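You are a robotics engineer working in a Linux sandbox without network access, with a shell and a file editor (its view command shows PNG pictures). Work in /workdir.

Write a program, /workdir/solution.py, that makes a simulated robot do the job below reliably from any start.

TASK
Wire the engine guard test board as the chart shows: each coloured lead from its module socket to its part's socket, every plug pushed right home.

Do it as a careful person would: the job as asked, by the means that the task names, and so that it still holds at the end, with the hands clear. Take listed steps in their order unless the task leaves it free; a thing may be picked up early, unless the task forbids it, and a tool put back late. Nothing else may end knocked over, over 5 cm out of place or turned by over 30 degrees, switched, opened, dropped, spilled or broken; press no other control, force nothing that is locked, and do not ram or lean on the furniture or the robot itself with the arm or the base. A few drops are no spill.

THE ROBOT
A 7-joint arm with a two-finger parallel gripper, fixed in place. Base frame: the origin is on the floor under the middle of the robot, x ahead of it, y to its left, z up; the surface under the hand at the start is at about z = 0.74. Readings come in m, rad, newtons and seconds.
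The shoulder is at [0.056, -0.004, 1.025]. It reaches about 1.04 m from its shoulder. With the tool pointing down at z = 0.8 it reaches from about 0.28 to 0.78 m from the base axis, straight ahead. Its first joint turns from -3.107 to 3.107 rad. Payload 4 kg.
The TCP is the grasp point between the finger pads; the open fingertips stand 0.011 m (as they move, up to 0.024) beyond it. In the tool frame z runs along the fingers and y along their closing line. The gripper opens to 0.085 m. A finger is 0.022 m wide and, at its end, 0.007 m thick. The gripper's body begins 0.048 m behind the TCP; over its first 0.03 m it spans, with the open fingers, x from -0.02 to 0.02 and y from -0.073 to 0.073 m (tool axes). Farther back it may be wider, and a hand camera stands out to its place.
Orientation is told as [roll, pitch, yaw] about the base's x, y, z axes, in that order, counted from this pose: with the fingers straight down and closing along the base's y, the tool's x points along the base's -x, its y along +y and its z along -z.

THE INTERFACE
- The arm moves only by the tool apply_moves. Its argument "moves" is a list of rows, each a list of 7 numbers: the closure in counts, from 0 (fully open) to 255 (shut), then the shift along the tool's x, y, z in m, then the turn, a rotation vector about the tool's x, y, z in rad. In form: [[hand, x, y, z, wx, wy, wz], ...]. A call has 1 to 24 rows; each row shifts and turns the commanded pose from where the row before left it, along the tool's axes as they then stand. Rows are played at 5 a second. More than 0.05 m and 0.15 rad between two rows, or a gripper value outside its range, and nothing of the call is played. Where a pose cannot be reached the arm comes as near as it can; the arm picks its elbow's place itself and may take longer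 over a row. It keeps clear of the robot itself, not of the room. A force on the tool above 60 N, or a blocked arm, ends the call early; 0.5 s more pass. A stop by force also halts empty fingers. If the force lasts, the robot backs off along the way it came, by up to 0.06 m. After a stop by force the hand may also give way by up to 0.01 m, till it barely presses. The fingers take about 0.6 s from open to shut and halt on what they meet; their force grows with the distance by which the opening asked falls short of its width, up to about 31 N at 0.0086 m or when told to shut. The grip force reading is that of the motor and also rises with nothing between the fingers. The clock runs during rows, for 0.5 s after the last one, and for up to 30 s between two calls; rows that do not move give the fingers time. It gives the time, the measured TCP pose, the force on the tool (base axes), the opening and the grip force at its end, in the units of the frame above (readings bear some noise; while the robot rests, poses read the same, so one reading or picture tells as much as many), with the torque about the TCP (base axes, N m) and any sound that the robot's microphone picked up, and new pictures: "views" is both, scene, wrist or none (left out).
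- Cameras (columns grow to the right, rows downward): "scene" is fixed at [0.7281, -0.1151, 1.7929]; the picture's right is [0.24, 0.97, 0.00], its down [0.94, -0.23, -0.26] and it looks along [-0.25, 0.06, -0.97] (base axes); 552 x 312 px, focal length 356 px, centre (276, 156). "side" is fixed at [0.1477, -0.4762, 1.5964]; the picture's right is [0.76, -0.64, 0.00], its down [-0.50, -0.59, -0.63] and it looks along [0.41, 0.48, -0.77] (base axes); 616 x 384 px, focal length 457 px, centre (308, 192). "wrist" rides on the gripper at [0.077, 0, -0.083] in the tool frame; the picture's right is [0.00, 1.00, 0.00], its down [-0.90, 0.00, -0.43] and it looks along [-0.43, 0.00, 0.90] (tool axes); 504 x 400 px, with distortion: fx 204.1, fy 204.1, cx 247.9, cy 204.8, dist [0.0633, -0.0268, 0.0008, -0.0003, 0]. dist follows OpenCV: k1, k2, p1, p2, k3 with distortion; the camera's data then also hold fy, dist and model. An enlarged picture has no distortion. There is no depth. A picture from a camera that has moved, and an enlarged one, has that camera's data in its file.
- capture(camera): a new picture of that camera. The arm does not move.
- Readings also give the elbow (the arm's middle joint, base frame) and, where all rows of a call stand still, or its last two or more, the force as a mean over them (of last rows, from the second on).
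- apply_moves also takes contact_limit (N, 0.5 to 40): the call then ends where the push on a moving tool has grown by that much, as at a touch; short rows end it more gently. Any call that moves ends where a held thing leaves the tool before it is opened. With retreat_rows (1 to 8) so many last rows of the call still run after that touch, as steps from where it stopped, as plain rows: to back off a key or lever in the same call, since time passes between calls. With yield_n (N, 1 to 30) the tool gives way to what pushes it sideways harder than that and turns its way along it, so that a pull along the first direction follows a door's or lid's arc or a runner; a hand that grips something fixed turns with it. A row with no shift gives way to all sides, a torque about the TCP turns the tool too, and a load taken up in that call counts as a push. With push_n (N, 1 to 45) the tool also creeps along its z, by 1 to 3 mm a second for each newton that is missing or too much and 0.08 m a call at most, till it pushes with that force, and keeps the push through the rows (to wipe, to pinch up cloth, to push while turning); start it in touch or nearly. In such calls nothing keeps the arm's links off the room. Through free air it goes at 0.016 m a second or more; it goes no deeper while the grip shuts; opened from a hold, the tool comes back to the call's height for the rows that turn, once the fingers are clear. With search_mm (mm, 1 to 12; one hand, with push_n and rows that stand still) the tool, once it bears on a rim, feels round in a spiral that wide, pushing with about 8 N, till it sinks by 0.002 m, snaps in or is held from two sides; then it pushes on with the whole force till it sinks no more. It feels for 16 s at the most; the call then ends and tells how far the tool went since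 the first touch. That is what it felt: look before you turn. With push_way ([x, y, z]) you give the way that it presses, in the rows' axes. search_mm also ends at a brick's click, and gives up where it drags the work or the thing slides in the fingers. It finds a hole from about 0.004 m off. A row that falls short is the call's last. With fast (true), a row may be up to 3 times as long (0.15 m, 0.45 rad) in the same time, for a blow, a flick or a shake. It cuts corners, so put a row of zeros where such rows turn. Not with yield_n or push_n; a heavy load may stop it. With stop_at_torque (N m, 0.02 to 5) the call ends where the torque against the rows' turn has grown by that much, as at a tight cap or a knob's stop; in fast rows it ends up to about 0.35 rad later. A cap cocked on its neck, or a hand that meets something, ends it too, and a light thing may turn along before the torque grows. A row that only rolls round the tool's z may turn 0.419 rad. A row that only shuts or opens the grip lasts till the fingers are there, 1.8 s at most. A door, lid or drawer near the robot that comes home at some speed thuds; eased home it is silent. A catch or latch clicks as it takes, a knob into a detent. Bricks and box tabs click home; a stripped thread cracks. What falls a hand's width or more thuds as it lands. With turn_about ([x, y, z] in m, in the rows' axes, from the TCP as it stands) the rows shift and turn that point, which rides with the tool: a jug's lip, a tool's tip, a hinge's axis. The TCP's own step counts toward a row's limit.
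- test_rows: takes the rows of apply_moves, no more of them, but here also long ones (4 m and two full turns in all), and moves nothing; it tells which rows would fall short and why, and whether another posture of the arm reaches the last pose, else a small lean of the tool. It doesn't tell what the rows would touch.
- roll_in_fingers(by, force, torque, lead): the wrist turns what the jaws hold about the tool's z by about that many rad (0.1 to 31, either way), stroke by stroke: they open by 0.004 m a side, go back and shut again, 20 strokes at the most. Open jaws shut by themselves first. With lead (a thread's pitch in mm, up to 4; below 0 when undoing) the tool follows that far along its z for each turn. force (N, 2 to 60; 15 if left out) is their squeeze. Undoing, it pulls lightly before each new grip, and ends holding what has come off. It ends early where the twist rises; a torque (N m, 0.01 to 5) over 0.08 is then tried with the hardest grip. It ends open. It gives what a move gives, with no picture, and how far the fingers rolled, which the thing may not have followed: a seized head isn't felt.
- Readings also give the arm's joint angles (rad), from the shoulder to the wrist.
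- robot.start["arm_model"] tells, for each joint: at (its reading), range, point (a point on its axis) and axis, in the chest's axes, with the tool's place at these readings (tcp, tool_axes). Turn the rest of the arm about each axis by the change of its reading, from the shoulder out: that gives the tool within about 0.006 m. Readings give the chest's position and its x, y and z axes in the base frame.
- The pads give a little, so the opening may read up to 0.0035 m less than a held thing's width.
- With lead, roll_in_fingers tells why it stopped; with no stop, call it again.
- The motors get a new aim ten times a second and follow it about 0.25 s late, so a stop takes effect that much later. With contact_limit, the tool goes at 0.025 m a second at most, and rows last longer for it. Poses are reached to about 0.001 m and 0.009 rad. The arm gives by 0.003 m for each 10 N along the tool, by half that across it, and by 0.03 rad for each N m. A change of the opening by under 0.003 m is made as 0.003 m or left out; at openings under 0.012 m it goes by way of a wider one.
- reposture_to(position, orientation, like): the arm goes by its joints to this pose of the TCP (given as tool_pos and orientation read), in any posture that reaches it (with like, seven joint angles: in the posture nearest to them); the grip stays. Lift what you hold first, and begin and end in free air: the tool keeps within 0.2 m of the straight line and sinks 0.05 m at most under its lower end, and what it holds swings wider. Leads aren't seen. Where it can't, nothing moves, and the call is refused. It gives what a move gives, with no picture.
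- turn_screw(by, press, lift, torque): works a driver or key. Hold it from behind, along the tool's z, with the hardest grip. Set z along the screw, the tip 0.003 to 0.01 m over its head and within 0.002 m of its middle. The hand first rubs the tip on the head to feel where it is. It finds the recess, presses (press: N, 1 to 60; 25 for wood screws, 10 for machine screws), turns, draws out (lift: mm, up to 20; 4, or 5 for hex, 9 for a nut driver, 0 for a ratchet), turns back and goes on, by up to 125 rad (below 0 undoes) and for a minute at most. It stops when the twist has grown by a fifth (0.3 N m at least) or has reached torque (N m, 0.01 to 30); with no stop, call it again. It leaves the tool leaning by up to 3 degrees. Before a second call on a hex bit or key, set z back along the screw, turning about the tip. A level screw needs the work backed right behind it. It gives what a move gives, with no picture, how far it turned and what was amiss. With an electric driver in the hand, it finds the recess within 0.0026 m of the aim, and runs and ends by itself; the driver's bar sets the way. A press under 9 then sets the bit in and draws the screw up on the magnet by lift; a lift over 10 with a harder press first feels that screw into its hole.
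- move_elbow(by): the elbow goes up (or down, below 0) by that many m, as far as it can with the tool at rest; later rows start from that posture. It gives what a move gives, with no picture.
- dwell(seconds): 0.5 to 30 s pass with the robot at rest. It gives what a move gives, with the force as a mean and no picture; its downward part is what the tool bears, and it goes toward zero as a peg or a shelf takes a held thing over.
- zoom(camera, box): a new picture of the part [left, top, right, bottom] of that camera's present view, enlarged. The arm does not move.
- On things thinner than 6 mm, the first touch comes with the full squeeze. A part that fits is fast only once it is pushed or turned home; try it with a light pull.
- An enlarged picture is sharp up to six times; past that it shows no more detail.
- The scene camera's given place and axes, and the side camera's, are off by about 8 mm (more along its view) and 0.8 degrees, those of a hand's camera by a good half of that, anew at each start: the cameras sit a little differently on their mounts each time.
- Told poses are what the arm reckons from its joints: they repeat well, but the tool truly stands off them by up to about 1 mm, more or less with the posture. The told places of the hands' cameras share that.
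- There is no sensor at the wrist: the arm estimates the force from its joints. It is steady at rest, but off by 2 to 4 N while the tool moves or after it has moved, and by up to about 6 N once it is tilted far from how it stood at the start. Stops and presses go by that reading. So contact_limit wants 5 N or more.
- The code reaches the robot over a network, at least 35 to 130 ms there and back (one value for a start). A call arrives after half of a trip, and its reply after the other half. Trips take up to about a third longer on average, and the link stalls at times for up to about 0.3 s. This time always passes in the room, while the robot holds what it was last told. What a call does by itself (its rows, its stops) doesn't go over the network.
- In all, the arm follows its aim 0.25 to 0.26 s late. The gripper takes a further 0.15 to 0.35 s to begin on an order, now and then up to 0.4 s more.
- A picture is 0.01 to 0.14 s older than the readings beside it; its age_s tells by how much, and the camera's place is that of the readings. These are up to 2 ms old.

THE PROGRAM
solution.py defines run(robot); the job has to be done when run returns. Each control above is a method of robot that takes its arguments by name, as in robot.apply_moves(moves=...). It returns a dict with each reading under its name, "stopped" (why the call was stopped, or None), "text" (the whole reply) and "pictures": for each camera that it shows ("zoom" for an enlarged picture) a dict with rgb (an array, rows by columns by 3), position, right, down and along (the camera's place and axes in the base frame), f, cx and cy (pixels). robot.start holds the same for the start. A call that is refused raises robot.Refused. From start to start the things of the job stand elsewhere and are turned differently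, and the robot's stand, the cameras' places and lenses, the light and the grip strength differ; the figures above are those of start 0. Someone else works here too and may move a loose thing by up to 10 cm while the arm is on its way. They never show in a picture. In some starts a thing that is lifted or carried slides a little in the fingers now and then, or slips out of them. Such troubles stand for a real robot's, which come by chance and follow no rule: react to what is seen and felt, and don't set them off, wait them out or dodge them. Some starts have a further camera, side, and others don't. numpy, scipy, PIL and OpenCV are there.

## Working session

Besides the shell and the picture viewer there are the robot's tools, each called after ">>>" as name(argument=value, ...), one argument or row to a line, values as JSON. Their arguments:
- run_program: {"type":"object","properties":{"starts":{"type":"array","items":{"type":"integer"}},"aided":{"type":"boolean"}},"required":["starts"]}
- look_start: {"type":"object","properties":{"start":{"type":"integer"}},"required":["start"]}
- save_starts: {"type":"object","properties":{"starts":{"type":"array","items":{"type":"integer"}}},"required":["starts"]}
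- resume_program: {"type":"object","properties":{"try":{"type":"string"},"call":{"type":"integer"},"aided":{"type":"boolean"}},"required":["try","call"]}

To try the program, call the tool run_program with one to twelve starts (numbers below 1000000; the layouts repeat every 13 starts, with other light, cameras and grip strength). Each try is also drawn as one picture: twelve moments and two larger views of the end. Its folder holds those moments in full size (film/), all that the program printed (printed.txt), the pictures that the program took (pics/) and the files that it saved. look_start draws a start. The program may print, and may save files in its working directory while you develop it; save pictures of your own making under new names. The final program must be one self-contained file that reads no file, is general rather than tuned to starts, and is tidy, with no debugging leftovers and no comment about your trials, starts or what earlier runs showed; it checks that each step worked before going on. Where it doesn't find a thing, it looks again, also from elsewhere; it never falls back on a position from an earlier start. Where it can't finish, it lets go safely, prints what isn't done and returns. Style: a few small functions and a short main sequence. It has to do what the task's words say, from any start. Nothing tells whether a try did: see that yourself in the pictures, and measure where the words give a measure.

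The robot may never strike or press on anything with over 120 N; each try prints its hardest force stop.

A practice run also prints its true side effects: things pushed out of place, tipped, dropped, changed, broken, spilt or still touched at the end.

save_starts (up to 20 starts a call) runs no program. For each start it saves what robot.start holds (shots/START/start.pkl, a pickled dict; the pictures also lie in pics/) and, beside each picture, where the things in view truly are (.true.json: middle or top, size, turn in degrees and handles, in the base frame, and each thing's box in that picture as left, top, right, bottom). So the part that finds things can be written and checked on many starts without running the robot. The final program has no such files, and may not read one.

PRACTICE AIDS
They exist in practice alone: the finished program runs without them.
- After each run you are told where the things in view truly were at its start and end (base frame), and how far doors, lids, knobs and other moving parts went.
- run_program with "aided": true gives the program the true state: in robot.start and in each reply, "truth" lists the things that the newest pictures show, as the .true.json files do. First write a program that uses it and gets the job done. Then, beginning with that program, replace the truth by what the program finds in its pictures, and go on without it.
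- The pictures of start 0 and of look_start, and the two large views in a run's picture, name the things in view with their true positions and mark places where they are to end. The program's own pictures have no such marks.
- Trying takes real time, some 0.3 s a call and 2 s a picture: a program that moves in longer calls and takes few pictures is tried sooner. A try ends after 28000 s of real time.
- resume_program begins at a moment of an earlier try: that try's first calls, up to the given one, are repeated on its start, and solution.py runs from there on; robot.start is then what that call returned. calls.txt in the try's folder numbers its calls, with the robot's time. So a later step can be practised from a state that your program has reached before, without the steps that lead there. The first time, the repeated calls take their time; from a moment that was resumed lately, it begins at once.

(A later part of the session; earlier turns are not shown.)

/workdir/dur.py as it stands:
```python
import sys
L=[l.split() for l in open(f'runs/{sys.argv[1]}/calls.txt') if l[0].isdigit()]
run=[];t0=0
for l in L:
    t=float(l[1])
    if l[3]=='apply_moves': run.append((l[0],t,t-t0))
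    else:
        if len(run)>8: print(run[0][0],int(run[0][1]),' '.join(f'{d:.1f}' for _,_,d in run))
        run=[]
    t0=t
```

View /workdir/my/a.png

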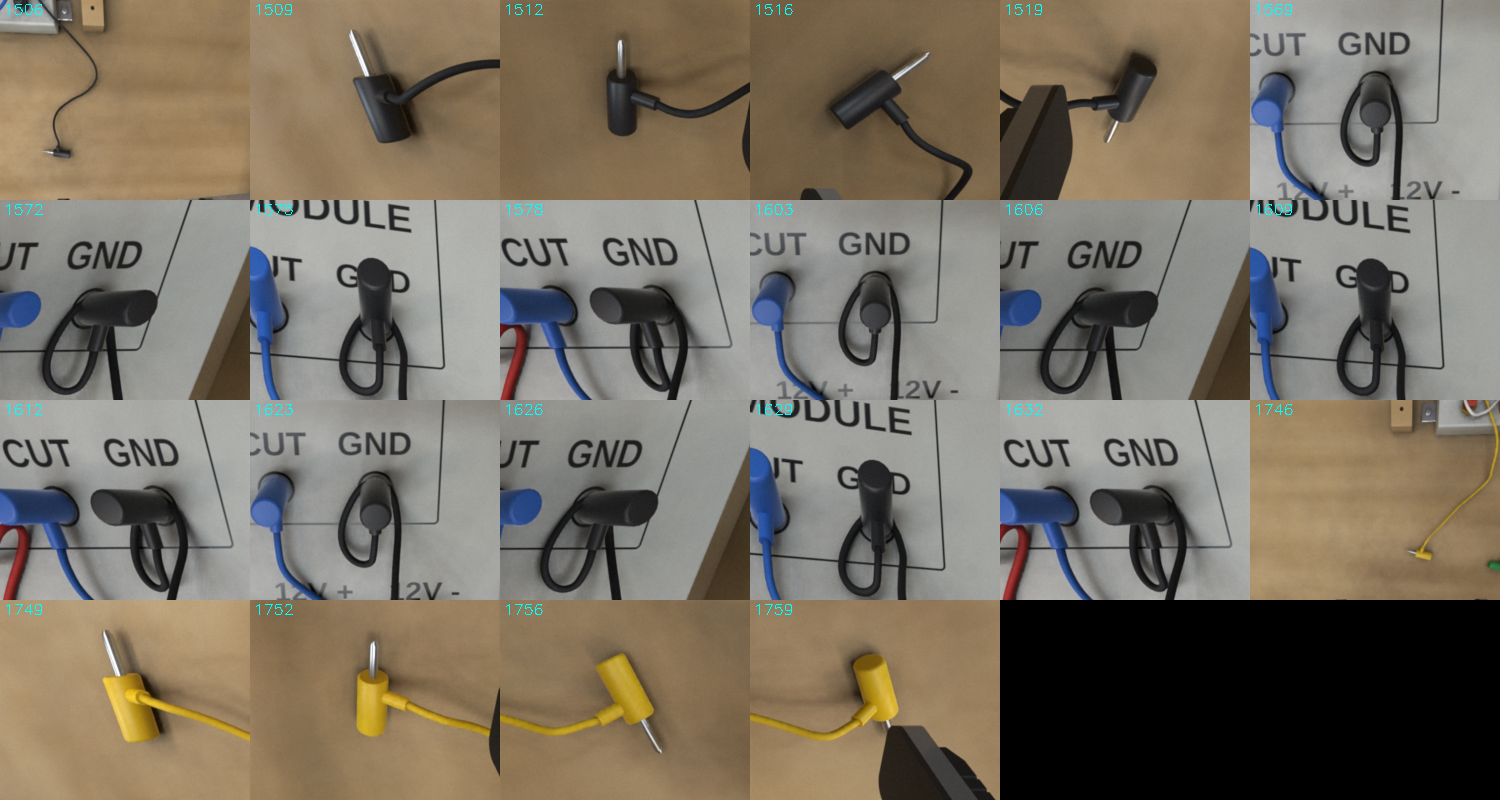

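View /workdir/my/b.png

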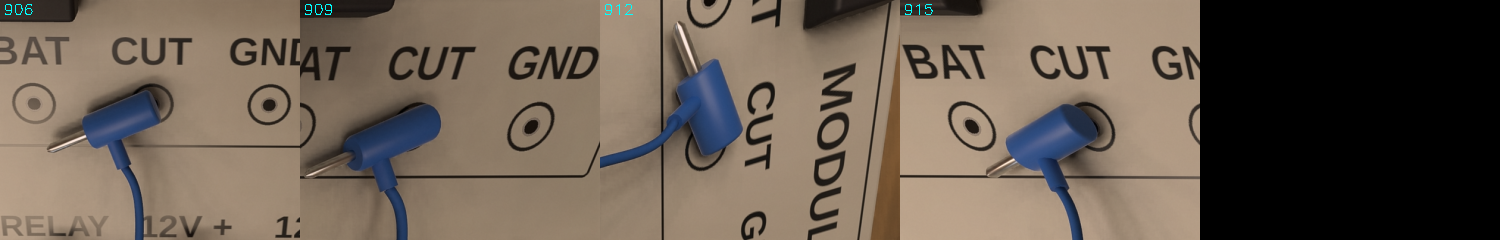

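```bash
cd /workdir && for s in $(seq 108 119); do python dur.py 036_start$s | python -c "
import sys
ins=miss=lay=0;odd=[]
for l in sys.stdin:
    d=list(map(float,l.split()[2:]))
    small=sum(1.05<x<1.35 for x in d); feel=sum(x<1.15 and y>1.85 for x,y in zip(d,d[1:]))
    if len(d)>28 and feel<8: ins+=1
    elif len(d)<12: miss+=1; odd.append(l.strip())
print($s,'insertions',ins,'short',odd)"; done; cmp solution.py runs/036_start108/solution.py && cat src/*.py | cmp - solution.py && echo same; grep -nE "open\(|imwrite|pickle|truth|import os" solution.py; grep -n "print(" solution.py
```

```text
108 insertions 13 short []
109 insertions 13 short []
110 insertions 13 short []
111 insertions 13 short ['840 1473 5.2 1.6 2.2 2.3 2.9 1.8 2.0 2.0 1.7']
112 insertions 12 short []
113 insertions 12 short []
114 insertions 12 short []
115 insertions 12 short []
116 insertions 12 short ['724 1250 5.4 0.8 1.6 2.2 2.2 1.8 1.4 2.0 2.0 1.6']
117 insertions 12 short []
118 insertions 12 short []
119 insertions 12 short ['1461 2473 2.1 1.8 2.0 2.5 2.4 1.3 1.0 2.0 2.5 2.4 1.7']
same
1439:        print("Not done: the board or its chart could not be made out, so nothing is wired.")
1446:            print(f"Not done: the {colour} lead isn't home in its {row} socket.")
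```

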